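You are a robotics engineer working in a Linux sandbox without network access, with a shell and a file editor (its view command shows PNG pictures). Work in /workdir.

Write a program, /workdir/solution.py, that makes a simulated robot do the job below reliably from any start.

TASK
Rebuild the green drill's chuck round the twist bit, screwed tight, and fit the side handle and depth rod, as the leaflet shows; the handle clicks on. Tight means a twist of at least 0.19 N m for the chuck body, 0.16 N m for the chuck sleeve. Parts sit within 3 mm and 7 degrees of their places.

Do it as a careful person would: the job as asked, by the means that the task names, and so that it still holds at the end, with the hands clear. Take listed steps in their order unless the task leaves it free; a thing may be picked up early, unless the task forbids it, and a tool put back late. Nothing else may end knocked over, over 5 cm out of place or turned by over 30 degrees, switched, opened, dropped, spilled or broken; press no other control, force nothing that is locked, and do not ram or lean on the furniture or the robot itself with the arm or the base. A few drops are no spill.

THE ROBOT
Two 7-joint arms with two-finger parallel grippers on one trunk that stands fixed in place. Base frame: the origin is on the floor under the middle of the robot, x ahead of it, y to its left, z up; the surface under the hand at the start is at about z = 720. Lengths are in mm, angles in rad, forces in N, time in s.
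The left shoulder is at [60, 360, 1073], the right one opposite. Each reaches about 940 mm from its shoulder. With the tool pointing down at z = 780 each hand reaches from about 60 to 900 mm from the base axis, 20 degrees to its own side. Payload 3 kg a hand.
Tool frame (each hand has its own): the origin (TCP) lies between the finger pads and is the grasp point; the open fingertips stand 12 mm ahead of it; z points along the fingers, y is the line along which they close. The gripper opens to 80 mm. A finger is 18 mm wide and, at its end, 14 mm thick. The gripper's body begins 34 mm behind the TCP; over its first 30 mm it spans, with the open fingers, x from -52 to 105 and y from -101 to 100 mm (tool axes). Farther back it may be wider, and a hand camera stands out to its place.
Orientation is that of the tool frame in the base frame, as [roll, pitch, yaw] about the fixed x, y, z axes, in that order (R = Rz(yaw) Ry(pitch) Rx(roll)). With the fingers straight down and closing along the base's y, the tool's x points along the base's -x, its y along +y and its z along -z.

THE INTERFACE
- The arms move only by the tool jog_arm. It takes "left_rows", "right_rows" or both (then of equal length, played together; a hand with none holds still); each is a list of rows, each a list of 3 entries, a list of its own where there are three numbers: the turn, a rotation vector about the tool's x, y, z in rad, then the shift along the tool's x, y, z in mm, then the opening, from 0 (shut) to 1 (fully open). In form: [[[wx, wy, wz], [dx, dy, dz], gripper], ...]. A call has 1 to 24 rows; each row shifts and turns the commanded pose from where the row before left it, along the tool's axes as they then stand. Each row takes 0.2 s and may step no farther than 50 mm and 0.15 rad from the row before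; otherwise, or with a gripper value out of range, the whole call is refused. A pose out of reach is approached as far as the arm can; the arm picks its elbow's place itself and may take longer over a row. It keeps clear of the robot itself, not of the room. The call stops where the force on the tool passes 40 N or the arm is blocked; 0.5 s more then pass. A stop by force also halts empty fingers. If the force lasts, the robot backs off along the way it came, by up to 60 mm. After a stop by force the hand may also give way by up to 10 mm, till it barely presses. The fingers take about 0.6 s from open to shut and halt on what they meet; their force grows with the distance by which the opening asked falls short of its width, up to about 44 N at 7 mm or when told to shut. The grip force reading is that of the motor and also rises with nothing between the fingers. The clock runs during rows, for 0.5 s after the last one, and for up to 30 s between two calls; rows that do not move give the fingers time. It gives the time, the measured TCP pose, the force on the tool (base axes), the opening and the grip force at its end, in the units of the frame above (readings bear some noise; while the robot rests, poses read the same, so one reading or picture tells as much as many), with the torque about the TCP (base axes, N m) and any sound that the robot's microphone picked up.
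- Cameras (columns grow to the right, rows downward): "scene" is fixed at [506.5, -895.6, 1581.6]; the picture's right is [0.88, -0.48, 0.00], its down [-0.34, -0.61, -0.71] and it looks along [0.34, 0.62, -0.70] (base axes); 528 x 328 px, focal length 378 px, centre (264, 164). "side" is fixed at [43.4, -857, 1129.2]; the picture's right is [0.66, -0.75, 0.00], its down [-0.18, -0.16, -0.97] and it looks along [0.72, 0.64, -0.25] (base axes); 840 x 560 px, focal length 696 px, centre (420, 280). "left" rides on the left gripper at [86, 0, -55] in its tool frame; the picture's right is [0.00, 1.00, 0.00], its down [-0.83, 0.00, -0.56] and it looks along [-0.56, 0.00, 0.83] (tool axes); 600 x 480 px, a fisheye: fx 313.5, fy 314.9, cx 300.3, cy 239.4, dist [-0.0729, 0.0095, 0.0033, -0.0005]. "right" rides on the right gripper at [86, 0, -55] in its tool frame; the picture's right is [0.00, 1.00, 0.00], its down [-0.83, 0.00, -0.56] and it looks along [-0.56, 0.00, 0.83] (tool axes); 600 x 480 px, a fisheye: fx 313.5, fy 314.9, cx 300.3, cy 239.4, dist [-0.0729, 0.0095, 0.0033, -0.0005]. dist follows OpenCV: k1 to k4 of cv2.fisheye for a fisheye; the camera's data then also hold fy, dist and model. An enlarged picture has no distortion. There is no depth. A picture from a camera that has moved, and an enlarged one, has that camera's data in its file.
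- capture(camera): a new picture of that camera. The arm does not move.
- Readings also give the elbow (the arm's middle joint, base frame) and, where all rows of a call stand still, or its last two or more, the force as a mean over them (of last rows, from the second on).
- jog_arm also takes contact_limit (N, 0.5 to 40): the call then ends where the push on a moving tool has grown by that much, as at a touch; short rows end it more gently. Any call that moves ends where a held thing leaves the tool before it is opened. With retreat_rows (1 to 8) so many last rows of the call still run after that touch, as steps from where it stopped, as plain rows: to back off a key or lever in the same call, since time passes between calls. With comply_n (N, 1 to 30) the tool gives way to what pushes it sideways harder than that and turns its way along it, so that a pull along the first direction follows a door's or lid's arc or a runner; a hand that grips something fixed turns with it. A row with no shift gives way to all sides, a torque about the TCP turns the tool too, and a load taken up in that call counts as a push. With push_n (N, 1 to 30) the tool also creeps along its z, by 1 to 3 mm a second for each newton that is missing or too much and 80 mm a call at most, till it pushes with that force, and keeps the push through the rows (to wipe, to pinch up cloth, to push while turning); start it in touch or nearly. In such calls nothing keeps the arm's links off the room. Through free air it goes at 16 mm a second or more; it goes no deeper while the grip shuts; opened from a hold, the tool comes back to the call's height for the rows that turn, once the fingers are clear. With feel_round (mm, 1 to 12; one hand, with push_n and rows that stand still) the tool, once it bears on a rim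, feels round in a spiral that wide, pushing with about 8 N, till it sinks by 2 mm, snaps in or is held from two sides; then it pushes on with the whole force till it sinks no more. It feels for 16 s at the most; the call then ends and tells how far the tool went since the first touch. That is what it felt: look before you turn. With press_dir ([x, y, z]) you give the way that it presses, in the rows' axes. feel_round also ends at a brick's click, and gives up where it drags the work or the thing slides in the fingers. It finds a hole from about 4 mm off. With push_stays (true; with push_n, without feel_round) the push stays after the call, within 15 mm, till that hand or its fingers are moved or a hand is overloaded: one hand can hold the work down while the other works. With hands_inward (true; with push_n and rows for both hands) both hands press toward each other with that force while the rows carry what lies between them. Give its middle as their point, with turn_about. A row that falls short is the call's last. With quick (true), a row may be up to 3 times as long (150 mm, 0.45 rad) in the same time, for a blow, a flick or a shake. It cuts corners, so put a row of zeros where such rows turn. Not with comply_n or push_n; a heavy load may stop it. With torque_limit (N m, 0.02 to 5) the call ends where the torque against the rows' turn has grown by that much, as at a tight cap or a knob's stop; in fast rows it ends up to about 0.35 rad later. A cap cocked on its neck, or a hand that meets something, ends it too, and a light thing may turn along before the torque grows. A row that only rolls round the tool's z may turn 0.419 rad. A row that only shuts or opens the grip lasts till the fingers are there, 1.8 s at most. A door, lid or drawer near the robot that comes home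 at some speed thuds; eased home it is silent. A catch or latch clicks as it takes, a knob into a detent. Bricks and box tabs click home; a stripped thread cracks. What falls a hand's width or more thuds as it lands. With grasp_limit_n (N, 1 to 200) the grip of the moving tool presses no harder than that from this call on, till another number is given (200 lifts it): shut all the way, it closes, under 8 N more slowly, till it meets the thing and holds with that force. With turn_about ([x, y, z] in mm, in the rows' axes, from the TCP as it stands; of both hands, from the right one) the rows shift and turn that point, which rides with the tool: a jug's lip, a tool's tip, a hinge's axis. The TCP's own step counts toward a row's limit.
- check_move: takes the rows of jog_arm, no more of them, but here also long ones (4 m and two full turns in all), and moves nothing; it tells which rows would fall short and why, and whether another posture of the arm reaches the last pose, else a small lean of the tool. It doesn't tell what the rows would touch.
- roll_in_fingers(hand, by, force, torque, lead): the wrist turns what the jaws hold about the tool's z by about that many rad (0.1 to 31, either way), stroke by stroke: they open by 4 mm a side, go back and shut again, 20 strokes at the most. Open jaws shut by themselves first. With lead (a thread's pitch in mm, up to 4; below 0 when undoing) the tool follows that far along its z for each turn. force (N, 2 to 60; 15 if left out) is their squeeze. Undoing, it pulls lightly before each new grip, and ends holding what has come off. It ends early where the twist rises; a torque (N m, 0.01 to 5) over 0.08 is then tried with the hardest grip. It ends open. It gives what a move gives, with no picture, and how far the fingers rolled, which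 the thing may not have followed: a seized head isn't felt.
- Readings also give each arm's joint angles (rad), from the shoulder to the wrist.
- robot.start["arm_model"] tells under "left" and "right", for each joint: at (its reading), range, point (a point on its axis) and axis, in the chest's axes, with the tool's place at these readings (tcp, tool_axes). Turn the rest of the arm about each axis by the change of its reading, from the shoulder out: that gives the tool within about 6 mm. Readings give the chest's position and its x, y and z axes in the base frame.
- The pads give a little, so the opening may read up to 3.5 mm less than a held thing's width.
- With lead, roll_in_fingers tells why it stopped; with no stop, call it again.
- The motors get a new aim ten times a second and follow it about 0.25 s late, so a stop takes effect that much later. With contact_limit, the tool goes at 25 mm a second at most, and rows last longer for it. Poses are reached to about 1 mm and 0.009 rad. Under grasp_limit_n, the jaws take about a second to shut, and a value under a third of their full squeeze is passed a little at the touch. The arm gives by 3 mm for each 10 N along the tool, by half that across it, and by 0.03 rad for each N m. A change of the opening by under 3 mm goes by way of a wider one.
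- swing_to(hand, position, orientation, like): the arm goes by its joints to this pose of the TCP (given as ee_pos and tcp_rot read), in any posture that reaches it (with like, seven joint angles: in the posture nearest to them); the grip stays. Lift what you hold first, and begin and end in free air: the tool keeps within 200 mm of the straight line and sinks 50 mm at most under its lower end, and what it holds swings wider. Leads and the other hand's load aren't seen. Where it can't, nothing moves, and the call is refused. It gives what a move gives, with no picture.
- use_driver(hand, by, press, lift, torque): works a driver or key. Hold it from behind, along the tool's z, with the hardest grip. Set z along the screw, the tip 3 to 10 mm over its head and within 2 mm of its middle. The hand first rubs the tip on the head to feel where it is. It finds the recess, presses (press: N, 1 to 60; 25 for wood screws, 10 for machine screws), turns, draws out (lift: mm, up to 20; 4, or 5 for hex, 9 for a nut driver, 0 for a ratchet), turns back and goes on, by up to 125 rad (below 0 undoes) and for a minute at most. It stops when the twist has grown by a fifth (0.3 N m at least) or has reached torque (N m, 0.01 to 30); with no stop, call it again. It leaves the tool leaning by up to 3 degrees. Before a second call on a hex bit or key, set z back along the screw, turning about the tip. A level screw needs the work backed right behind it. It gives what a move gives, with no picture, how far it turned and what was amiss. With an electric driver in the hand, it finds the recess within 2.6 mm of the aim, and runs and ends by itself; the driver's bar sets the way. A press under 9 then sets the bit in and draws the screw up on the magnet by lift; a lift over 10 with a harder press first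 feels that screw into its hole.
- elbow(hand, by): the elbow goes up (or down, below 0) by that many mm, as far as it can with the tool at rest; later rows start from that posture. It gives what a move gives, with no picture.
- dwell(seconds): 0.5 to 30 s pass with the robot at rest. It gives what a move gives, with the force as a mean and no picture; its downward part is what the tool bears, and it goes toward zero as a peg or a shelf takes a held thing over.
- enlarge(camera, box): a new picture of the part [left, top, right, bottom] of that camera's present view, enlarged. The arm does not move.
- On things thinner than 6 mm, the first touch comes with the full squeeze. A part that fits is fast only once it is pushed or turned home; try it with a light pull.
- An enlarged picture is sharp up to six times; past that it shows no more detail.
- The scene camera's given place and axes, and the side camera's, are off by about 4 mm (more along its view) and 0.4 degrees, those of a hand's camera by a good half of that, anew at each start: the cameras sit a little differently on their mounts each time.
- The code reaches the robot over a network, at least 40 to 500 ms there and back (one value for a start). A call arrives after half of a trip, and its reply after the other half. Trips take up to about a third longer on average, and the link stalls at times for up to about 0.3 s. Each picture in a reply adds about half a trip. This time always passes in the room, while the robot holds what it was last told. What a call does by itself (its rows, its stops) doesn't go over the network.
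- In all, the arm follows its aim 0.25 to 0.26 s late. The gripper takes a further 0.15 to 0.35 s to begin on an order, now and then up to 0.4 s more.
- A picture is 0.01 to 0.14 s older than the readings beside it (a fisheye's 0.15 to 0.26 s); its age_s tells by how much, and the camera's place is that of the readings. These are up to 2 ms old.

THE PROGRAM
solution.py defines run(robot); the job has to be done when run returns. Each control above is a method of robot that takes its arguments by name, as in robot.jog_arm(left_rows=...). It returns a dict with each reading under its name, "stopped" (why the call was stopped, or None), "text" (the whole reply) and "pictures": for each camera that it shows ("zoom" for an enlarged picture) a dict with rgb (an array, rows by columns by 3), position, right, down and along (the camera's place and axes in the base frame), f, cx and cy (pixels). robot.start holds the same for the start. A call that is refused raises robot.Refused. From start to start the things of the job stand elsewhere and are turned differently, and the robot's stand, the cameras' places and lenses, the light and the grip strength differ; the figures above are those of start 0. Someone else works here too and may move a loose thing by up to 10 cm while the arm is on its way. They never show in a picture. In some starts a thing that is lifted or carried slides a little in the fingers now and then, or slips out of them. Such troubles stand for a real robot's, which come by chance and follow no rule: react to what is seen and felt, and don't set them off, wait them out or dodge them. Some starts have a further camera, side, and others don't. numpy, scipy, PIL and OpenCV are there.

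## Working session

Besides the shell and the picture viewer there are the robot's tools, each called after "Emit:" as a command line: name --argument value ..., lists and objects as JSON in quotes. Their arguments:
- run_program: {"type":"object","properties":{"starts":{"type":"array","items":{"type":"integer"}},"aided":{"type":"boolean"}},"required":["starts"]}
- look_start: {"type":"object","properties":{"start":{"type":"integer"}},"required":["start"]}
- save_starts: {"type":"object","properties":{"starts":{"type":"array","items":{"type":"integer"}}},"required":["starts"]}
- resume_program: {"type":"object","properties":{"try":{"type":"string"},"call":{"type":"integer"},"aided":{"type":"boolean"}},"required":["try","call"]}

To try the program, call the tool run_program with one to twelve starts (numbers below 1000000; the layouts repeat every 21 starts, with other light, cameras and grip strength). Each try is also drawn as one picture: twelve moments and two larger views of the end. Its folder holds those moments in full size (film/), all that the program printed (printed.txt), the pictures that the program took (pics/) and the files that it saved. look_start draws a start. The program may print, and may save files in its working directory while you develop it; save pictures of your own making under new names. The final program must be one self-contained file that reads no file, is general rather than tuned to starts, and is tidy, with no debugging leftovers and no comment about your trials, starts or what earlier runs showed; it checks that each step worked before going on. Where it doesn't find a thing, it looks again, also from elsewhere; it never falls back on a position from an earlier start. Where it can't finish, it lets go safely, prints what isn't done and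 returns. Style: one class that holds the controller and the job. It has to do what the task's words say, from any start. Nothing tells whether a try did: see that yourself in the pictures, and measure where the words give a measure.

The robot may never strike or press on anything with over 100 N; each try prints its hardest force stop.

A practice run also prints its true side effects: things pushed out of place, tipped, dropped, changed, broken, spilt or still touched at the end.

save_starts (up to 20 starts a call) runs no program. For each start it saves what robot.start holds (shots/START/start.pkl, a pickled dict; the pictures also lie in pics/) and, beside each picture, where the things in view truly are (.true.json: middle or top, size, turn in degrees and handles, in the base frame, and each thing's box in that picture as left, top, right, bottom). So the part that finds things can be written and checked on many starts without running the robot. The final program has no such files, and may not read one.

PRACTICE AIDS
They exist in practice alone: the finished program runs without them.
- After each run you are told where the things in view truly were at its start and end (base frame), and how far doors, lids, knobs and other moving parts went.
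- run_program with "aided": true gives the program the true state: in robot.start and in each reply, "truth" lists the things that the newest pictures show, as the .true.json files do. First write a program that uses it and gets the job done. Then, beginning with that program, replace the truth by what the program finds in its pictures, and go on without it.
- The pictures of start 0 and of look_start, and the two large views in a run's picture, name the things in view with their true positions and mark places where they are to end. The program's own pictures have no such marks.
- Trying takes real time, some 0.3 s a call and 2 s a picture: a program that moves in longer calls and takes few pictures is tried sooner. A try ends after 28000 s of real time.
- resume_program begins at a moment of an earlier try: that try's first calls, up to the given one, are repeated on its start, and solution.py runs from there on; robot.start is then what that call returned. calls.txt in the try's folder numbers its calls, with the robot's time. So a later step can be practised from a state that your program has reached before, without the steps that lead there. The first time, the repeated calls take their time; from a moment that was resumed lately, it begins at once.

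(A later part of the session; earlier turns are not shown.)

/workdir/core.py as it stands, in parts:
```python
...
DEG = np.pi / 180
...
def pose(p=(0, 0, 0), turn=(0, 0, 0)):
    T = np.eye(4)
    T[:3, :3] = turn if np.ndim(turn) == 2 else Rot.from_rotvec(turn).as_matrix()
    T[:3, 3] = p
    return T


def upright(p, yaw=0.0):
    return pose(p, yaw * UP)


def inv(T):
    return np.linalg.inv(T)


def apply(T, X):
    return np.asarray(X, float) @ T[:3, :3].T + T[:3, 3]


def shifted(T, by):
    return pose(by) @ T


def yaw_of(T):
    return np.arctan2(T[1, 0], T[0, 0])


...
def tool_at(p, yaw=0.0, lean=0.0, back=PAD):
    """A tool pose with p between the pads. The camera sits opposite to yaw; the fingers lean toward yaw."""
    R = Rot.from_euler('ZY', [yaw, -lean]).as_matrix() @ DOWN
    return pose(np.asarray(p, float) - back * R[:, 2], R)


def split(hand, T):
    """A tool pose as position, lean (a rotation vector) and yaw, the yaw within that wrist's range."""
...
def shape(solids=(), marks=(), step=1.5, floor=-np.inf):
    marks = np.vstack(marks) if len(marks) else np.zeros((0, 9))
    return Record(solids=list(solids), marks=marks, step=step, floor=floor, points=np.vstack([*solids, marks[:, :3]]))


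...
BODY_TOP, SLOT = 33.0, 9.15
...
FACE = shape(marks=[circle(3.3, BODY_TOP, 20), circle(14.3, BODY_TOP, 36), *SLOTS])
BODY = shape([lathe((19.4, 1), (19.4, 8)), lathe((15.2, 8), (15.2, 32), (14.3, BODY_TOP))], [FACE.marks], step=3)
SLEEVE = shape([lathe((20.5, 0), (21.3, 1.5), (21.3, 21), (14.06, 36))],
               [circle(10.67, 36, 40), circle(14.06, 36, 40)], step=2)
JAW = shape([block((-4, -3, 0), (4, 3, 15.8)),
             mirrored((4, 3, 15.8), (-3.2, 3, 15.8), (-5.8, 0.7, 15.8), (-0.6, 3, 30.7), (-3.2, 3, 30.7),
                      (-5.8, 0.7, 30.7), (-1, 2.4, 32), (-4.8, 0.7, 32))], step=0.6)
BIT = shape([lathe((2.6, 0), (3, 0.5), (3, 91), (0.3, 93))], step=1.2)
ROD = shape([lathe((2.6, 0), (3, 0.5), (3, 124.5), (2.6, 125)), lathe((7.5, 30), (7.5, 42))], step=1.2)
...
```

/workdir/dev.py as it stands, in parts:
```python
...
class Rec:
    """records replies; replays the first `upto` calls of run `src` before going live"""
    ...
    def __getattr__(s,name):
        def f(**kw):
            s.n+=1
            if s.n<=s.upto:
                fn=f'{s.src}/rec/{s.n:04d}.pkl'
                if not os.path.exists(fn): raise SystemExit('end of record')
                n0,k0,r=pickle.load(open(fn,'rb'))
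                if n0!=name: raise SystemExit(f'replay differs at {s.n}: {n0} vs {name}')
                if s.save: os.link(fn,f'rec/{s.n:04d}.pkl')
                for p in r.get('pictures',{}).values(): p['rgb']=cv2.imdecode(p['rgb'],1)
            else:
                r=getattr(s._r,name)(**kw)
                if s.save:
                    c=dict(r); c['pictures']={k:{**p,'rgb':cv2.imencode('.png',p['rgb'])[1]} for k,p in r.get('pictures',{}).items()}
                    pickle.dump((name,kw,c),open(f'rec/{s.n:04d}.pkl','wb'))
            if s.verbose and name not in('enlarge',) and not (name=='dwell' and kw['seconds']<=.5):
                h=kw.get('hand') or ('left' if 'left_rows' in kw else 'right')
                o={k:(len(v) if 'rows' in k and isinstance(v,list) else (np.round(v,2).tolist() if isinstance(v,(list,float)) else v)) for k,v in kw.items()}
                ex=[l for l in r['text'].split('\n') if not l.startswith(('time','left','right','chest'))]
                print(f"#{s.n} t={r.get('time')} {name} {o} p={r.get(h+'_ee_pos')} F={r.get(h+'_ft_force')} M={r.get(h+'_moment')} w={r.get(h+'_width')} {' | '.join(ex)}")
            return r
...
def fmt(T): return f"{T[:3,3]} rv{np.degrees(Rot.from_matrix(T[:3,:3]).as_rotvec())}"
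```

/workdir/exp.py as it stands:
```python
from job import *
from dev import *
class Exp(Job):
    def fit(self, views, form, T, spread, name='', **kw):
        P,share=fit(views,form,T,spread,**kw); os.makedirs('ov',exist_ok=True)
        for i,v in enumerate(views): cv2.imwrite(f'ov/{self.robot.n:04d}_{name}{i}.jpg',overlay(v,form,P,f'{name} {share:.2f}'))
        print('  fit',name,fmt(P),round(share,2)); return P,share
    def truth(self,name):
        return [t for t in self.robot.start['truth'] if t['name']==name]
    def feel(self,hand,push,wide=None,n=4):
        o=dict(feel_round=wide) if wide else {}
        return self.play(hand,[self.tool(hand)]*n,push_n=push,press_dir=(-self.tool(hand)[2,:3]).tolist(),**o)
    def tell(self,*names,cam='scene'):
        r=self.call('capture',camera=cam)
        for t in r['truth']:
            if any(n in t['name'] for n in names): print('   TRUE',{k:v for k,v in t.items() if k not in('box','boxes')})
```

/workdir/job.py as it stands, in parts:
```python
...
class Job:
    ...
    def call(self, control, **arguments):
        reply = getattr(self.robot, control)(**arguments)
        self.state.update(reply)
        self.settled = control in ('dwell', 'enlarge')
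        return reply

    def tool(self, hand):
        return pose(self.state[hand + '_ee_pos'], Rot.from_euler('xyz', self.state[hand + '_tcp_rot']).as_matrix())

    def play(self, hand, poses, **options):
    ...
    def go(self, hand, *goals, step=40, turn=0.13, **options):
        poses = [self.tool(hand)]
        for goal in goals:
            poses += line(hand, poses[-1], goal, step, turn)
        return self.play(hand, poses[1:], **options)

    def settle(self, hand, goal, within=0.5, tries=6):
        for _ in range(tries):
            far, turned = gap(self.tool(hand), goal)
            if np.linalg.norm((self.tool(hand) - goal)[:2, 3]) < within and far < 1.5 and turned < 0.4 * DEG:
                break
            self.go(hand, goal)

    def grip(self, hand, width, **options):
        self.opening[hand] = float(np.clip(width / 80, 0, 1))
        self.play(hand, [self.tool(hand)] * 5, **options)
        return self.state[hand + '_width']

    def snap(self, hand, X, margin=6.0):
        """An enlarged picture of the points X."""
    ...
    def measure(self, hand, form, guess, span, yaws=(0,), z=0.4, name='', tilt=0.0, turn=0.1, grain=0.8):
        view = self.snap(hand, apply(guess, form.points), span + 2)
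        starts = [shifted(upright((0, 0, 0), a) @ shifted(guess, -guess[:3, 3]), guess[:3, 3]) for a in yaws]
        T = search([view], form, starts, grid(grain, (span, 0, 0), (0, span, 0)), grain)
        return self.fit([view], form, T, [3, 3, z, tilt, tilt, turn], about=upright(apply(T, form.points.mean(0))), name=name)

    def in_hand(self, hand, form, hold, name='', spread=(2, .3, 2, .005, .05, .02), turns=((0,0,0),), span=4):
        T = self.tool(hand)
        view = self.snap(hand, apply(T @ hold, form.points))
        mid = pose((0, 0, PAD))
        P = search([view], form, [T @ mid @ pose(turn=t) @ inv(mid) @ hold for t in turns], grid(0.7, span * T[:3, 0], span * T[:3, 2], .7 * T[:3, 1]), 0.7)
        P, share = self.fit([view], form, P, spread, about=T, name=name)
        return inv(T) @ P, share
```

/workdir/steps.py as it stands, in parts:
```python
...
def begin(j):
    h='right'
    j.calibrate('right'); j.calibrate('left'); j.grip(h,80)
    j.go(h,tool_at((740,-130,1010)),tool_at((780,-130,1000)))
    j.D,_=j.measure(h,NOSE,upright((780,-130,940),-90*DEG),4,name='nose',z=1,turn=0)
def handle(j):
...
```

```bash
cd /workdir
python3 - <<'E'
s=open('/workdir/dev.py').read()
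s=s.replace("name not in('enlarge',)","name not in('enlarge','capture')")
s=s.replace("""{' | '.join(ex)}")""","""{' | '.join(ex).replace('the force on the tool changed by as much as was asked; the commanded pose now lies on the row',"CONTACT").replace("'s line, as far along as the tool got",'')}".replace("'",""))""")
open('/workdir/dev.py','w').write(s)
s=open('/workdir/exp.py').read()
s=s.replace("print('   TRUE',{k:v for k,v in t.items() if k not in('box','boxes')})","print('   TRUE',t['name'],t['centre'],'yaw',t['yaw'],'tilt',t['tilt'],t['foot_top_z'])")
s=s.replace("return self.play(hand,[self.tool(hand)]*n,push_n=push,press_dir=(-self.tool(hand)[2,:3]).tolist(),**o)","return self.play(hand,[self.tool(hand)]*n,push_n=push,press_dir=(-self.tool(hand)[2,:3]).tolist(),**o)")
open('/workdir/exp.py','w').write(s)
E
cat >> steps.py <<'E'

def U(T,z): return shifted(T,(0,0,z))
def insert(j,h,T,depth,wide=3,within=.35,lim=3,push=8):
    j.go(h,U(T,depth+3),step=8); j.settle(h,U(T,depth+3),within,5); print('goal',fmt(T))
    j.go(h,U(T,-1.5),step=2,contact_limit=lim)
    for _ in range(2):
        if j.tool(h)[2,3]>T[2,3]+1.5: j.feel(h,push,wide)
    print('end',j.tool(h)[:3,3]-T[:3,3])
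def body2(j):
    h='right'; D=j.D
    t=j.truth('chuck body')[0]; B=upright([*t['centre'][:2],720],0)
    G=tool_at((0,0,23.5))
    j.go(h,shifted(j.tool(h),(-100,0,0)),shifted(B@G,(-100,0,230)),shifted(B@G,(0,0,40)))
    B,_=j.measure(h,BODY,B,4,np.arange(0,120,8)*DEG,name='body')
    Bg=upright(B[:3,3])
    j.go(h,U(Bg@G,20)); j.go(h,Bg@G,step=12,contact_limit=6)
    j.grip(h,0); hold=inv(j.tool(h))@B
    T=upright(D[:3,3]+(0,0,10),yaw_of(j.tool(h)@hold))@inv(hold)
    j.go(h,U(j.tool(h),60),shifted(j.tool(h),(-100,0,240)),shifted(T,(-100,0,25)),shifted(T,(0,0,20)))
    hold,_=j.in_hand(h,BODY,hold,'body_in'); print(fmt(inv(hold)))
    T=upright(D[:3,3]+(0,0,10),yaw_of(j.tool(h)@hold))@inv(hold)
    insert(j,h,T,7); j.tell('body',cam=h)
    for k in range(9):
        j.grip(h,44)
        A=tool_at(D[:3,3]+(0,0,max(33.5-k,27.5)),205*DEG)
        j.go(h,A,turn=.14)
        j.grip(h,0,grasp_limit_n=28)
        r=j.call('jog_arm',right_rows=[[[0,0,.3],[0,0,.06],0]]*16,torque_limit=.15)
        if r['stopped']: break
    j.grip(h,44); j.go(h,tool_at(D[:3,3]+(0,0,27.5),90*DEG)); j.grip(h,0,grasp_limit_n=200)
    j.call('jog_arm',right_rows=[[[0,0,.03],[0,0,0],0]]*24,torque_limit=.33)
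    j.call('dwell',seconds=.6)
    j.grip(h,60); j.go(h,tool_at(D[:3,3]+(0,0,60),0)); j.tell('body',cam=h)
    j.B,_=j.measure(h,FACE,upright(D[:3,3]+(0,0,4)),1.5,np.arange(0,120,4)*DEG,name='face',z=.7,grain=.5)
HOME={'right':tool_at((480,-380,1030)),'left':tool_at((480,380,1030))}
def jaw(j,k):
    h='left'
    j.go('right',U(j.tool('right'),25),HOME['right'])
    J=upright((775,181-50*k,745),-90*DEG); G=tool_at((-.9,0,20),90*DEG)
    j.grip(h,28); j.go(h,shifted(J@G,(-100,0,120)),U(J@G,32))
    form=shape(JAW.solids,step=.6,floor=10.5)
    J,_=j.measure(h,form,J,2.5,name='jawrack',z=.3,turn=.02,grain=.4)
    j.settle(h,U(J@G,25)); j.go(h,J@G,step=12,contact_limit=5)
    j.grip(h,0,grasp_limit_n=20); hold=inv(j.tool(h))@J
    j.go(h,U(j.tool(h),14),step=3); 
    S=upright((620,0,720),-30*DEG)
    j.go(h,U(j.tool(h),40),U(S@inv(hold),70),U(S@inv(hold),12))
    print(fmt(inv(hold))); hold,_=j.in_hand(h,JAW,hold,'jaw_left',spread=(1,.5,1,.05,.05,.05),span=2); print(fmt(inv(hold))); j.tell('jaw',cam=h)
    j.go(h,U(S@inv(hold),4),step=4); j.go(h,U(S@inv(hold),-3),step=.7,contact_limit=2)
    S=j.tool(h)@hold; S=upright((*S[:2,3],720),yaw_of(S))
    j.grip(h,28); j.go(h,U(j.tool(h),40),step=10); j.tell('jaw',cam=h); j.go(h,HOME[h])
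    h='right'
    slot=j.B@upright((0,0,0),k*120*DEG)@pose((SLOT,0,BODY_TOP-10))
    y=np.degrees(split(h,slot@tool_at((0,0,0)))[6]); G=tool_at((3,0,21),0 if -30<y<150 else np.pi)
    print('slot yaw',y)
    j.grip(h,24); j.go(h,U(S@G,120),U(S@G,32))
    S,_=j.measure(h,JAW,S,3,np.array([-6,0,6])*DEG,name='jawtable',z=.3,grain=.4)
    j.settle(h,U(S@G,25)); j.go(h,S@G,step=12,contact_limit=5)
    j.grip(h,0,grasp_limit_n=200); hold=inv(j.tool(h))@S
    T=slot@inv(hold)
    j.go(h,U(j.tool(h),60),shifted(T,(-120,0,45)),U(T,42))
    print(fmt(inv(hold))); hold,_=j.in_hand(h,JAW,hold,'jaw_right',spread=(1,.3,.5,.01,.03,.03),span=2); print(fmt(inv(hold))); j.tell('jaw',cam=h)
    insert(j,h,slot@inv(hold),10,wide=2)
    j.grip(h,14); j.go(h,U(j.tool(h),25),step=8); j.tell('jaw',cam=h)
    j.measure(h,shape(JAW.solids,step=.6,floor=10.5),slot,1,name='jawin',z=1,turn=.03,tilt=.03,grain=.4)
def peg(j,name,form,at,high,az0,az1,lean,goal,depth,clear):
    h='left'
    P=upright(at); G=tool_at((0,0,high),(az0+180)*DEG,-lean*DEG)
    j.grip(h,30); back=-(P@G)[:3,2]*35
    j.go(h,shifted(P@G,(-100,50,150)),shifted(P@G,back))
    P,_=j.measure(h,shape(form.solids,step=1.2,floor=30),P,2.5,name=name,z=.3,turn=0,tilt=.01,grain=.5)
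    j.settle(h,shifted(P@G,back*.7)); j.go(h,P@G,step=12,contact_limit=5)
    j.grip(h,0,grasp_limit_n=200); hold=inv(j.tool(h))@P
    j.go(h,U(j.tool(h),35),step=5)
    F=upright(goal,(az1-az0)*DEG); T=F@inv(hold)
    j.go(h,U(j.tool(h),110),shifted(T,(-80,120,clear)),shifted(T,(-60,0,clear)),U(T,clear))
    print(fmt(inv(hold))); hold,_=j.in_hand(h,form,hold,name+'_in',spread=(1,.3,1,.01,.03,.01),span=2); print(fmt(inv(hold))); j.tell(name,cam=h)
    insert(j,h,F@inv(hold),depth)
    j.feel(h,10); j.tell(name,cam=h)
    j.grip(h,24); j.go(h,shifted(j.tool(h),-j.tool(h)[:3,2]*45),step=8); j.tell(name,'jaw',cam=h)
    j.go(h,shifted(j.tool(h),(-120,30,10)),HOME[h])
def sleeve(j):
    h='right'; D=j.D
    t=j.truth('chuck sleeve')[0]; S=upright([*t['centre'][:2],720],0)
    G=tool_at((0,0,15),120*DEG,-52*DEG,back=6)
    j.grip(h,70); j.go(h,U(S@G,150),U(S@G,50))
    S,_=j.measure(h,SLEEVE,S,5,name='sleeve',turn=0)
    j.settle(h,U(S@G,40),1); j.go(h,S@G,step=12,contact_limit=5)
    j.grip(h,0,grasp_limit_n=200); hold=inv(j.tool(h))@S
    F=upright(j.B[:3,3],85*DEG); T=F@inv(hold)
    j.go(h,U(j.tool(h),100),shifted(T,(-120,-80,120)),U(T,120))
    print(fmt(inv(hold))); hold,_=j.in_hand(h,SLEEVE,hold,'sleeve_in',spread=(1,.3,1,.01,.03,.01),span=2); print(fmt(inv(hold)))
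    T=F@inv(hold)
    j.settle(h,U(T,115),1); j.go(h,U(T,65),step=15); j.settle(h,U(T,62),.5); j.go(h,U(T,5),step=2.5,contact_limit=4); j.tell('sleeve','jaw','bit',cam=h)
    j.feel(h,8,3); j.tell('sleeve',cam=h)
def orbit(j,a,z): return tool_at((*j.B[:2,3],z),(a+180)*DEG,-52*DEG,back=6)
def screw(j):
    h='right'; z=apply(j.tool(h),(0,0,6))[2]
    for k in range(30):
        a=np.degrees(split(h,j.tool(h))[6])-180
        r=j.play(h,[orbit(j,b,z) for b in np.arange(a,-45,-8)[1:]],torque_limit=.25)
        if k%3==0 or r['stopped']: j.tell('sleeve',cam=h)
        if r['stopped']: break
        a=np.degrees(split(h,j.tool(h))[6])-180; z-=.25
        j.grip(h,56); j.play(h,[orbit(j,b,z) for b in np.arange(a,30,8)[1:]]); j.grip(h,0)
    j.call('dwell',seconds=.6); j.snap(h,apply(upright((*j.B[:2,3],z-15)),SLEEVE.points))
    j.grip(h,70); j.go(h,shifted(j.tool(h),-j.tool(h)[:3,2]*60),step=15); j.tell('sleeve','jaw','bit',cam=h); j.go(h,HOME[h])
E
cat > solution.py <<'E'
import sys; sys.path.insert(0,'/workdir')
from steps import *
def run(robot):
    j=Exp(Rec(robot))
    begin(j); handle(j); body2(j)
    for k in range(3): jaw(j,k)
    j.go('right',U(j.tool('right'),15),HOME['right'])
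    peg(j,'bit',BIT,(825,130,726),72,-20,-20,45,j.B[:3,3]+(0,0,13),42,55)
    sleeve(j); screw(j)
    peg(j,'rod',ROD,(825,70,725),112,-5,-5,52,j.D[:3,3]+(0,-39.8,-33.7),30,45)
E
```

```text
(no output)
```

Emit:
run_program --starts '[0,21]' --aided true

```text
start 0: the program ran to its end; ended at 769 s after 385 calls; force stops 1, the hardest at 40 N; side effects: none; picture: runs/012_start0/film.png
truly, at the start (base frame, mm): chuck jaw middle [775.0, 181.0, 761.0], turned -90.0 degrees; chuck jaw middle [775.0, 131.0, 761.0], turned -90.0 degrees; chuck jaw middle [775.0, 81.0, 761.0], turned -90.0 degrees; lacing twist bit middle [825.0, 130.0, 772.0], turned -90.0 degrees; depth rod middle [825.0, 70.0, 787.0], turned -90.0 degrees; side handle middle [673.0, -37.0, 735.0], turned -134.0 degrees; chuck body middle [820.0, -442.0, 736.0], turned 166.0 degrees; chuck sleeve middle [703.0, -510.0, 738.0], turned -21.0 degrees
truly, at the end (base frame, mm): chuck jaw middle [588.0, -31.0, 723.0], turned -69.0 degrees; chuck jaw middle [772.0, -127.0, 978.0], turned 166.0 degrees; chuck jaw middle [688.0, 19.0, 725.0], turned -102.0 degrees; lacing twist bit middle [690.0, -30.0, 723.0], turned -151.0 degrees; depth rod middle [1188.0, -214.0, 726.0], turned 114.0 degrees; side handle middle [664.0, 33.0, 735.0], turned -124.0 degrees; chuck body middle [780.0, -130.0, 961.0], turned 166.0 degrees; chuck sleeve middle [780.0, -130.0, 974.0], turned 63.0 degrees
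 1.49 112.61] rv[159.85  -7.18  77.38]
  fit rod_in [ 778.89 -170.06  951.2 ] rv[-0.01  0.14 -0.2 ] 0.52
[ -2.07   0.93 114.9 ] rv[159.73  -7.16  77.59]
   TRUE depth rod [778.0, -169.0, 1015.0] yaw -83.0 tilt 0 [952.0, 1078.0]
#372 t=745.2 jog_arm {left_rows: 2} p=[778.8, -169.2, 1053.0] F=[-0.3, -0.6, -0.3] M=[-0.02, 0.01, 0.04] w=5.4 stops so far: 1, the hardest at 40 N
#373 t=746.1 jog_arm {left_rows: 1} p=[779.5, -168.4, 1053.0] F=[0.6, -1.1, -0.1] M=[0.0, -0.03, 0.03] w=5.4 stops so far: 1, the hardest at 40 N
#374 t=747.0 jog_arm {left_rows: 1} p=[777.6, -167.9, 1054.2] F=[-0.8, 0.0, -0.7] M=[-0.01, -0.01, 0.0] w=5.4 stops so far: 1, the hardest at 40 N
#375 t=747.9 jog_arm {left_rows: 1} p=[778.5, -169.6, 1053.9] F=[-0.6, 0.2, -0.1] M=[0.04, 0.0, 0.0] w=5.4 stops so far: 1, the hardest at 40 N
#376 t=748.8 jog_arm {left_rows: 1} p=[779.2, -168.0, 1054.0] F=[0.9, -0.3, 0.2] M=[0.0, -0.01, 0.01] w=5.4 stops so far: 1, the hardest at 40 N
#377 t=749.7 jog_arm {left_rows: 1} p=[779.2, -167.9, 1054.0] F=[0.0, 0.2, -0.2] M=[-0.03, 0.02, 0.02] w=5.4 stops so far: 1, the hardest at 40 N
goal [ 778.53 -168.58 1020.83] rv[159.73  -7.16  77.59]
#378 t=754.0 jog_arm {left_rows: 18, contact_limit: 3} p=[778.3, -168.3, 1019.5] F=[-0.1, -0.3, -0.5] M=[0.02, -0.01, 0.0] w=5.4 stops so far: 1, the hardest at 40 N
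end [-0.23  0.28 -1.33]
#379 t=755.4 jog_arm {left_rows: 4, push_n: 10, press_dir: [-0.78, -0.0, 0.62]} p=[778.2, -168.3, 1002.5] F=[0.1, 0.7, 0.1] M=[0.01, -0.01, 0.0] w=5.4 stops so far: 1, the hardest at 40 N
   TRUE depth rod [779.0, -168.0, 952.0] yaw -82.0 tilt 0 [890.0, 1015.0]
#381 t=757.8 jog_arm {left_rows: 5} p=[777.7, -170.1, 1002.9] F=[0.9, -3.5, 0.6] M=[-0.05, 0.0, -0.06] w=23.6 stops so far: 1, the hardest at 40 N
#382 t=759.7 jog_arm {left_rows: 6} p=[742.9, -164.0, 1031.3] F=[-0.3, 0.1, -0.3] M=[-0.05, -0.01, 0.02] w=24.2 stops so far: 1, the hardest at 40 N
   TRUE chuck jaw [588.0, -31.0, 723.0] yaw -69.0 tilt 90 [720.0, 726.0]
   TRUE chuck jaw [772.0, -127.0, 978.0] yaw 166.0 tilt 0 [962.0, 994.0]
   TRUE chuck jaw [688.0, 19.0, 725.0] yaw -102.0 tilt 90 [720.0, 730.0]
   TRUE depth rod [1187.0, -213.0, 726.0] yaw 114.0 tilt 93 [714.0, 739.0]
#384 t=765.7 jog_arm {left_rows: 24} p=[530.7, 186.2, 1036.1] F=[0.0, 1.3, 0.7] M=[-0.05, 0.02, -0.05] w=24.2 stops so far: 1, the hardest at 40 N
#385 t=768.8 jog_arm {left_rows: 12} p=[478.6, 379.0, 1032.5] F=[-0.2, -0.1, -0.1] M=[-0.01, -0.01, -0.01] w=24.2 stops so far: 1, the hardest at 40 N

start 21: the program ran to its end; ended at 644 s after 338 calls; force stops 2, the hardest at 40 N; side effects: none; picture: runs/012_start21/film.png
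truly, at the start (base frame, mm): chuck jaw middle [775.0, 181.0, 761.0], turned -90.0 degrees; chuck jaw middle [775.0, 131.0, 761.0], turned -90.0 degrees; chuck jaw middle [775.0, 81.0, 761.0], turned -90.0 degrees; lacing twist bit middle [825.0, 130.0, 772.0], turned -90.0 degrees; depth rod middle [825.0, 70.0, 787.0], turned -90.0 degrees; side handle middle [673.0, -37.0, 735.0], turned -134.0 degrees; chuck body middle [820.0, -442.0, 736.0], turned 166.0 degrees; chuck sleeve middle [703.0, -510.0, 738.0], turned -21.0 degrees; spare burr middle [825.0, 190.0, 756.0], turned -90.0 degrees
truly, at the end (base frame, mm): chuck jaw middle [785.0, -123.0, 978.0], turned 52.0 degrees; chuck jaw middle [772.0, -129.0, 978.0], turned 173.0 degrees; chuck jaw middle [783.0, -137.0, 978.0], turned -67.0 degrees; lacing twist bit middle [898.0, -127.0, 733.0], turned -101.0 degrees; depth rod middle [802.0, -271.0, 746.0], turned 5.0 degrees; side handle middle [794.0, -87.0, 933.0], turned -108.0 degrees; chuck body middle [780.0, -130.0, 961.0], turned 173.0 degrees; chuck sleeve middle [712.0, -500.0, 738.0], turned -24.0 degrees
 77.52]
  fit rod_in [ 780.02 -166.85  951.76] rv[-0.01  0.1   0.14] 1.0
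[ -2.92   0.23 117.34] rv[159.74  -7.15  77.73]
   TRUE depth rod [780.0, -167.0, 1018.0] yaw -91.0 tilt 0 [955.0, 1080.0]
#325 t=619.5 jog_arm {left_rows: 2} p=[777.2, -170.3, 1056.5] F=[0.3, -0.3, -0.5] M=[-0.01, -0.02, -0.03] w=4.7 stops so far: 2, the hardest at 40 N
#326 t=620.5 jog_arm {left_rows: 1} p=[778.0, -169.4, 1054.9] F=[-0.3, 0.5, -0.3] M=[-0.01, -0.03, 0.01] w=4.7 stops so far: 2, the hardest at 40 N
#327 t=621.4 jog_arm {left_rows: 1} p=[777.1, -169.0, 1057.4] F=[-0.6, -0.2, -0.5] M=[0.02, 0.01, -0.01] w=4.7 stops so far: 2, the hardest at 40 N
#328 t=622.3 jog_arm {left_rows: 1} p=[778.1, -169.4, 1055.4] F=[0.2, -0.3, -0.2] M=[0.02, -0.01, -0.03] w=4.7 stops so far: 2, the hardest at 40 N
#329 t=623.2 jog_arm {left_rows: 1} p=[777.4, -170.3, 1056.7] F=[-0.3, 0.5, -0.5] M=[0.02, -0.01, 0.01] w=4.7 stops so far: 2, the hardest at 40 N
#330 t=624.1 jog_arm {left_rows: 1} p=[777.1, -168.6, 1056.2] F=[0.7, 0.0, -0.3] M=[-0.02, 0.0, -0.01] w=4.7 stops so far: 2, the hardest at 40 N
goal [ 777.42 -169.33 1023.44] rv[159.74  -7.15  77.73]
#331 t=628.4 jog_arm {left_rows: 18, contact_limit: 3} p=[777.4, -169.0, 1021.8] F=[-1.0, -0.3, -0.2] M=[-0.03, 0.05, -0.01] w=4.7 stops so far: 2, the hardest at 40 N
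end [-0.02  0.33 -1.64]
#332 t=630.0 jog_arm {left_rows: 4, push_n: 10, press_dir: [-0.79, 0.01, 0.62]} p=[777.3, -168.9, 1020.1] F=[0.1, 1.4, 9.6] M=[0.05, 0.02, -0.03] w=4.7 heard: snap | stops so far: 2, the hardest at 40 N
   TRUE depth rod [780.0, -169.0, 969.0] yaw -92.0 tilt 1 [906.0, 1031.0]
#334 t=632.8 jog_arm {left_rows: 5} p=[777.3, -168.8, 1020.2] F=[-0.2, 0.4, -0.6] M=[0.0, 0.0, -0.01] w=23.6 heard: thud | stops so far: 2, the hardest at 40 N
#335 t=634.7 jog_arm {left_rows: 6} p=[742.4, -166.0, 1040.9] F=[0.8, 0.7, -0.3] M=[-0.02, 0.01, 0.04] w=23.6 stops so far: 2, the hardest at 40 N
   TRUE chuck jaw [785.0, -123.0, 978.0] yaw 52.0 tilt 0 [962.0, 994.0]
   TRUE chuck jaw [772.0, -129.0, 978.0] yaw 173.0 tilt 0 [962.0, 994.0]
   TRUE chuck jaw [783.0, -137.0, 978.0] yaw -67.0 tilt 0 [962.0, 994.0]
   TRUE depth rod [802.0, -271.0, 746.0] yaw 5.0 tilt 93 [733.0, 760.0]
#337 t=640.5 jog_arm {left_rows: 24} p=[531.9, 185.3, 1039.8] F=[0.7, -0.2, 0.2] M=[-0.03, 0.07, 0.04] w=23.6 stops so far: 2, the hardest at 40 N
#338 t=643.6 jog_arm {left_rows: 12} p=[478.0, 380.0, 1032.7] F=[-0.2, -0.6, 0.3] M=[-0.01, -0.02, 0.04] w=23.6 stops so far: 2, the hardest at 40 N
```

```bash
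cd /workdir; ls -d runs/* | tail -2
```

```text
runs/012_start0
runs/012_start21
```

```bash
cd /workdir; cat > pl.sh <<'E'
#!/bin/bash
# compact log view: pl.sh run from to
sed -E 's/stops so far: [0-9]+, the hardest at [0-9]+ N( \| )?//; s/jog_arm //; s/_rows//; s/, press_dir: \[[^]]*\]//; s/ M=\[[^,]*, [^,]*, ([^]]*)\]/ Mz=\1/; s/contact_limit/cl/; s/stopped in row ([0-9]+) \([a-z]+ hand\)/STOP\1/; s/: the force on the tool changed by as much as was asked.*$/ CONTACT/; s/\{(right|left): /{\1 /' runs/$1/printed.txt | grep -v -E '\{(right|left) 1\}' | sed -n "$2,$3p" | cut -c1-${4:-260}
E
chmod +x pl.sh; ./pl.sh 012_start21 28 150; ls -la --time-style=full-iso runs/012_start*/rec/0001.pkl runs/012_start*/printed.txt
```

```text
#36 t=53.5 {right 2} p=[780.4, -130.3, 993.9] F=[-0.4, 0.3, -0.9] Mz=0.04 w=79.6 
   TRUE side handle [781.0, -85.0, 933.0] yaw -91.0 tilt 0 [918.0, 948.0]
#38 t=59.1 {right 22} p=[820.2, -441.9, 785.1] F=[0.1, 1.1, -0.5] Mz=-0.01 w=79.6 
  fit body [ 819.56 -441.72  719.8 ] rv[ 0.    0.   46.16] 0.88
#42 t=63.6 {right 2, cl: 6} p=[819.6, -440.8, 747.1] F=[-0.9, 0.2, 0.9] Mz=0.0 w=79.6 
#43 t=66.1 {right 5} p=[819.7, -440.8, 747.4] F=[0.4, -1.4, 0.0] Mz=0.01 w=30.5 
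#44 t=70.7 {right 19} p=[779.8, -127.7, 998.0] F=[0.8, 1.3, -0.7] Mz=0.01 w=30.5 
  fit body_in [ 781.19 -128.39  969.17] rv[-0.25 -0.29 46.12] 0.98
[-0.38  1.31 28.84] rv[ -70.93 -165.32   -0.31]
#47 t=73.5 {right 2} p=[779.0, -129.4, 988.3] F=[0.4, -0.5, -1.5] Mz=-0.01 w=30.5 
goal [ 779.13 -129.13  978.64] rv[  -0.5  -179.82   -0.22]
#48 t=75.1 {right 6, cl: 3} p=[779.3, -129.4, 983.9] F=[-0.1, 0.1, -2.2] Mz=-0.01 w=30.5 STOP5: CONTACT
#49 t=79.6 {right 4, push_n: 8, feel_round: 3} p=[779.7, -129.9, 976.7] F=[0.4, 0.1, -1.8] Mz=-0.02 w=30.5 the right tool went since the first touch: [0.0, 0.0, 0.0] | STOP4: it sank and bears again, or is held from two sides; the commanded pose is now the mea
end [ 0.57 -0.77 -1.94]
   TRUE chuck body [780.0, -130.0, 966.0] yaw 166.0 tilt 0 [949.0, 982.0]
#51 t=81.9 {right 5} p=[779.7, -129.9, 976.7] F=[0.1, 0.8, 0.2] Mz=-0.01 w=44.4 
#52 t=87.5 {right 24} p=[780.3, -130.3, 977.6] F=[-0.3, 0.8, -0.1] Mz=-0.04 w=44.4 
#53 t=88.6 {right 2} p=[779.6, -129.5, 976.2] F=[-0.6, -0.7, 0.2] Mz=0.01 w=44.4 
#54 t=91.5 {right 5, grasp_limit_n: 28} p=[779.8, -129.7, 976.6] F=[0.0, -0.3, 0.1] Mz=0.0 w=30.5 
#55 t=95.4 {right 16, torque_limit: 0.15} p=[780.1, -130.0, 975.8] F=[2.5, 0.7, 1.9] Mz=-0.04 w=30.5 
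#56 t=97.6 {right 5} p=[779.5, -129.4, 974.6] F=[0.1, -0.3, -0.5] Mz=-0.01 w=44.5 
#57 t=103.1 {right 24} p=[779.5, -129.8, 974.9] F=[-0.3, 0.0, 0.4] Mz=0.0 w=44.5 
#58 t=106.0 {right 11} p=[780.1, -130.6, 974.2] F=[-0.6, -0.4, 0.4] Mz=0.0 w=44.5 
#59 t=108.9 {right 5, grasp_limit_n: 28} p=[779.6, -129.9, 975.1] F=[-0.2, 0.4, 2.1] Mz=-0.01 w=30.4 
#60 t=112.8 {right 16, torque_limit: 0.15} p=[780.1, -130.3, 974.4] F=[-0.3, 0.2, 1.7] Mz=0.03 w=30.4 
#61 t=114.8 {right 5} p=[780.1, -130.3, 973.2] F=[0.6, -0.4, -0.9] Mz=0.0 w=43.4 
#62 t=120.4 {right 24} p=[779.2, -129.4, 976.2] F=[0.6, 0.9, 0.0] Mz=0.01 w=43.4 
#63 t=123.2 {right 11} p=[779.5, -129.9, 977.8] F=[-0.7, -0.2, 0.0] Mz=-0.02 w=43.4 
#64 t=126.2 {right 5, grasp_limit_n: 28} p=[779.3, -130.1, 977.3] F=[-0.6, 0.4, -0.3] Mz=-0.02 w=30.5 
#65 t=130.1 {right 16, torque_limit: 0.15} p=[780.4, -130.7, 976.2] F=[4.5, -0.2, 0.0] Mz=0.01 w=30.5 
#66 t=132.6 {right 5} p=[780.5, -130.7, 976.2] F=[-0.1, 0.3, 0.2] Mz=-0.01 w=44.5 
#67 t=138.2 {right 24} p=[779.4, -130.0, 973.5] F=[-0.4, 0.2, -0.3] Mz=-0.02 w=44.5 
#68 t=141.1 {right 11} p=[779.4, -129.2, 972.8] F=[0.1, 0.2, -0.4] Mz=0.04 w=44.5 
#69 t=143.9 {right 5, grasp_limit_n: 28} p=[780.0, -129.7, 972.1] F=[0.3, 0.0, 0.4] Mz=-0.06 w=30.6 
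#70 t=147.8 {right 16, torque_limit: 0.15} p=[780.2, -129.7, 971.0] F=[-0.4, 0.1, 2.6] Mz=-0.03 w=30.6 
#71 t=149.8 {right 5} p=[780.2, -129.7, 970.2] F=[0.1, 0.1, -0.4] Mz=-0.02 w=43.6 
#72 t=155.3 {right 24} p=[779.0, -129.8, 973.2] F=[0.3, 0.2, -0.2] Mz=0.03 w=43.6 
#73 t=158.2 {right 11} p=[779.8, -130.0, 974.4] F=[0.9, -0.4, 0.0] Mz=-0.02 w=43.6 
#74 t=160.6 {right 5, grasp_limit_n: 28} p=[779.7, -129.9, 974.2] F=[-2.4, -0.2, -0.3] Mz=-0.02 w=30.5 
#75 t=164.4 {right 16, torque_limit: 0.15} p=[780.1, -130.0, 973.2] F=[5.5, 3.0, 0.7] Mz=-0.04 w=30.5 
#76 t=167.0 {right 5} p=[780.2, -130.0, 973.2] F=[0.0, -0.9, -0.5] Mz=0.0 w=44.8 
#77 t=172.5 {right 24} p=[779.6, -130.0, 972.5] F=[-0.2, 0.2, -0.8] Mz=-0.04 w=44.8 
#78 t=175.4 {right 11} p=[779.3, -129.7, 971.5] F=[-0.4, 0.1, -0.8] Mz=0.0 w=44.8 
#79 t=178.3 {right 5, grasp_limit_n: 28} p=[779.5, -129.9, 971.8] F=[0.4, -0.9, -0.3] Mz=0.03 w=30.2 
#80 t=179.8 {right 16, torque_limit: 0.15} p=[779.5, -129.3, 971.5] F=[-0.4, -0.4, -0.8] Mz=0.05 w=30.2 STOP5: the torque grew by the amount asked; the commanded pose is now the measured one
#81 t=181.7 {right 5} p=[779.5, -129.3, 971.6] F=[-0.5, 0.2, 0.4] Mz=-0.01 w=44.5 
#82 t=184.4 {right 9} p=[779.8, -130.0, 971.0] F=[0.2, -0.7, 0.4] Mz=0.01 w=44.5 
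#83 t=186.5 {right 5, grasp_limit_n: 200} p=[780.1, -130.1, 970.3] F=[-0.5, 0.0, -0.8] Mz=0.01 w=30.5 
#84 t=188.8 {right 24, torque_limit: 0.33} p=[780.0, -130.1, 970.3] F=[-0.2, 0.1, 0.3] Mz=-0.06 w=30.5 STOP5: the torque grew by the amount asked; the commanded pose is now the measured one
#85 t=190.1 dwell {seconds: 0.6} p=[780.0, -130.1, 970.3] F=[-0.2, 1.0, -0.4] Mz=-0.12 w=30.5 
#86 t=192.2 {right 5} p=[780.0, -130.1, 970.3] F=[0.7, 0.2, -0.1] Mz=-0.01 w=59.6 
#87 t=195.2 {right 12} p=[780.4, -129.9, 1004.2] F=[-1.1, 0.0, -0.3] Mz=-0.02 w=59.6 
   TRUE chuck body [780.0, -130.0, 961.0] yaw 173.0 tilt 0 [944.0, 977.0]
  fit face [ 779.96 -129.64  943.85] rv[ 0.    0.   52.57] 0.98
#91 t=201.2 {right 11} p=[482.1, -380.2, 1035.6] F=[0.0, -0.7, 0.8] Mz=0.01 w=59.6 
#92 t=203.3 {left 5} p=[565.3, 196.5, 1115.2] F=[-0.4, 0.1, 0.5] Mz=0.01 w=28.1 
#93 t=206.2 {left 11} p=[774.2, 182.8, 802.0] F=[0.8, 0.3, -0.1] Mz=0.03 w=28.1 
  fit jawrack [774.55 180.28 744.89] rv[ -0.    -0.   -90.62] 0.74
#98 t=211.3 {left 2, cl: 5} p=[774.3, 181.1, 768.2] F=[0.3, -0.4, 0.0] Mz=0.02 w=28.1 
#99 t=214.0 {left 5, grasp_limit_n: 20} p=[774.3, 181.2, 768.1] F=[-0.9, 0.1, 1.5] Mz=0.01 w=9.5 
#100 t=215.8 {left 5} p=[775.2, 181.4, 783.0] F=[-0.5, 0.4, 0.0] Mz=-0.01 w=9.5 
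#101 t=218.9 {left 12} p=[618.9, -1.5, 755.6] F=[0.1, 0.1, 1.0] Mz=-0.02 w=9.5 
[-0.92 -0.26 23.21] rv[ 126.8  -127.66    0.15]
  fit jaw_left [620.47   1.33 729.97] rv[  3.31  -0.78 -28.41] 0.84
[-0.06 -1.72 25.77] rv[ 123.17 -127.96    3.72]
   TRUE chuck jaw [619.0, 0.0, 747.0] yaw -29.0 tilt 2 [730.0, 763.0]
   TRUE chuck jaw [775.0, 131.0, 761.0] yaw -90.0 tilt 0 [745.0, 777.0]
   TRUE chuck jaw [775.0, 81.0, 761.0] yaw -90.0 tilt 0 [745.0, 777.0]
#105 t=222.0 {left 2} p=[619.6, -1.9, 750.7] F=[-0.6, 0.2, -0.1] Mz=-0.01 w=9.5 
#106 t=225.5 {left 12, cl: 2} p=[617.9, -1.7, 743.2] F=[-0.2, 0.2, -0.1] Mz=0.04 w=9.5 STOP12: CONTACT
#107 t=227.6 {left 5} p=[617.9, -1.7, 743.2] F=[0.3, 0.0, 0.3] Mz=0.01 w=27.9 
#108 t=229.1 {left 4} p=[618.4, -2.4, 782.6] F=[0.2, 0.3, -0.9] Mz=-0.02 w=27.9 
   TRUE chuck jaw [617.0, -2.0, 736.0] yaw -31.0 tilt 0 [720.0, 752.0]
   TRUE chuck jaw [775.0, 131.0, 761.0] yaw -90.0 tilt 0 [745.0, 777.0]
   TRUE chuck jaw [775.0, 81.0, 761.0] yaw -90.0 tilt 0 [745.0, 777.0]
#110 t=232.5 {left 12} p=[478.4, 381.6, 1033.9] F=[0.4, 0.3, 0.1] Mz=0.0 w=27.9 
slot yaw 52.57495294575675
#111 t=235.4 {right 5} p=[482.6, -380.7, 1035.3] F=[0.0, -0.4, -0.2] Mz=0.0 w=24.0 
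#112 t=238.9 {right 14} p=[622.5, -1.8, 778.1] F=[0.3, -0.8, -0.2] Mz=0.0 w=24.0 
  fit jawtable [618.01  -2.57 719.45] rv[  0.     0.   -31.76] 0.95
#118 t=245.1 {right 3, cl: 5} p=[619.8, -3.7, 744.4] F=[0.7, 0.1, -0.1] Mz=0.01 w=24.0 
#119 t=247.2 {right 5, grasp_limit_n: 200} p=[619.8, -3.7, 744.3] F=[0.1, -0.8, -0.3] Mz=0.0 w=5.5 
#120 t=251.7 {right 18} p=[787.3, -121.2, 1033.8] F=[0.4, -0.4, -0.6] Mz=-0.02 w=5.5 
[ 2.11 -0.02 24.85] rv[ -0.06 179.89   0.14]
  fit jaw_right [ 787.13 -121.16 1008.24] rv[ 1.15 -1.52 52.65] 0.91
[ 0.87 -0.   25.55] rv[   0.04 -178.08   -0.13]
   TRUE chuck jaw [785.0, -124.0, 1026.0] yaw 53.0 tilt 0 [1010.0, 1042.0]
   TRUE chuck jaw [775.0, 131.0, 761.0] yaw -90.0 tilt 0 [745.0, 777.0]
   TRUE chuck jaw [775.0, 81.0, 761.0] yaw -90.0 tilt 0 [745.0, 777.0]
#124 t=255.1 {right 4} p=[787.8, -122.1, 1005.0] F=[0.1, -0.6, 0.3] Mz=0.01 w=5.5 
goal [ 786.05 -121.68  992.4 ] rv[  78.97 -159.78    1.2 ]
#129 t=260.3 {right 8, cl: 3} p=[785.9, -121.7, 1001.1] F=[-0.2, 0.0, -0.4] Mz=0.0 w=5.5 STOP4: CONTACT
#130 t=264.1 {right 4, push_n: 8, feel_round: 2} p=[787.3, -120.6, 989.6] F=[-0.6, 0.3, 0.7] Mz=-0.01 w=5.5 the right tool went since the first touch: [1.5, 0.9, -11.6] | STOP4: it sank and bears again, or is held from two sides; the commanded pose is now the 
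end [ 1.25  1.08 -2.8 ]
#131 t=266.2 {right 5} p=[787.3, -120.6, 989.6] F=[0.2, -0.4, -0.3] Mz=0.01 w=13.7 
#132 t=267.8 {right 4} p=[788.4, -121.2, 1013.8] F=[-0.4, -0.2, -0.1] Mz=0.02 w=13.7 
   TRUE chuck jaw [785.0, -123.0, 978.0] yaw 53.0 tilt 0 [962.0, 994.0]
   TRUE chuck jaw [775.0, 131.0, 761.0] yaw -90.0 tilt 0 [745.0, 777.0]
   TRUE chuck jaw [775.0, 81.0, 761.0] yaw -90.0 tilt 0 [745.0, 777.0]
  fit jawin [ 786.7  -121.1   966.82] rv[ 1.05  0.57 52.21] 0.53
#136 t=272.9 {right 12} p=[479.1, -379.1, 1031.7] F=[0.0, 0.1, 0.0] Mz=-0.04 w=13.7 
#137 t=274.7 {left 5} p=[478.9, 381.9, 1034.2] F=[-0.1, 0.3, 1.0] Mz=-0.02 w=27.9 
#138 t=278.1 {left 13} p=[773.7, 132.2, 802.0] F=[-0.3, -0.2, 0.4] Mz=-0.02 w=27.9 
  fit jawrack [774.43 130.28 744.9 ] rv[ -0.    -0.   -90.74] 0.73
#145 t=285.3 {left 3, cl: 5} p=[776.5, 130.7, 774.2] F=[0.7, 0.5, 0.9] Mz=0.0 w=27.9 STOP3: CONTACT
#146 t=288.0 {left 5, grasp_limit_n: 20} p=[775.0, 130.9, 774.3] F=[1.1, -0.4, 1.5] Mz=0.01 w=8.7 
#147 t=289.7 {left 5} p=[775.1, 130.8, 788.1] F=[0.4, 0.4, -0.4] Mz=0.0 w=8.7 
#148 t=292.8 {left 12} p=[619.9, 1.7, 761.8] F=[0.0, 0.7, 0.8] Mz=-0.03 w=8.7 
[-0.63  0.56 29.4 ] rv[ 127.   -127.35    0.03]
  fit jaw_left [619.85   2.69 732.79] rv[  4.58   1.84 -28.86] 0.83
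[-0.95  1.15 28.99] rv[ 124.8  -128.02    7.56]
   TRUE chuck jaw [785.0, -123.0, 978.0] yaw 53.0 tilt 0 [962.0, 994.0]
   TRUE chuck jaw [619.0, 2.0, 748.0] yaw -30.0 tilt 5 [732.0, 765.0]
   TRUE chuck jaw [775.0, 81.0, 761.0] yaw -90.0 tilt 0 [745.0, 777.0]
#152 t=296.2 {left 3} p=[619.9, 1.8, 752.5] F=[-0.5, 0.0, -0.4] Mz=-0.04 w=8.7 
#153 t=298.3 {left 10, cl: 2} p=[620.0, 0.3, 749.4] F=[0.1, 0.1, -0.3] Mz=-0.03 w=8.7 STOP7: CONTACT
#154 t=300.4 {left 5} p=[620.1, 0.3, 749.5] F=[-0.4, 0.4, 0.0] Mz=0.01 w=27.6 
#155 t=301.9 {left 4} p=[620.8, 0.6, 789.6] F=[-0.8, -0.3, -0.3] Mz=0.02 w=27.6 
   TRUE chuck jaw [785.0, -123.0, 978.0] yaw 53.0 tilt 0 [962.0, 994.0]
   TRUE chuck jaw [619.0, -2.0, 736.0] yaw -31.0 tilt 0 [720.0, 752.0]
   TRUE chuck jaw [775.0, 81.0, 761.0] yaw -90.0 tilt 0 [745.0, 777.0]
#157 t=305.4 {left 12} p=[480.6, 380.5, 1033.2] F=[-0.1, -0.2, 0.4] Mz=-0.06 w=27.6 
slot yaw 172.57495294575676
-rw-r--r-- 1 agent agent 52040 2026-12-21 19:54:51.078244572 +0000 runs/012_start0/printed.txt
-rw-r--r-- 1 agent agent  3410 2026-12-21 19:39:54.125207476 +0000 runs/012_start0/rec/0001.pkl
-rw-r--r-- 1 agent agent 43561 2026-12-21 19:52:18.125874159 +0000 runs/012_start21/printed.txt
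-rw-r--r-- 1 agent agent  3529 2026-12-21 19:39:54.244015478 +0000 runs/012_start21/rec/0001.pkl
```

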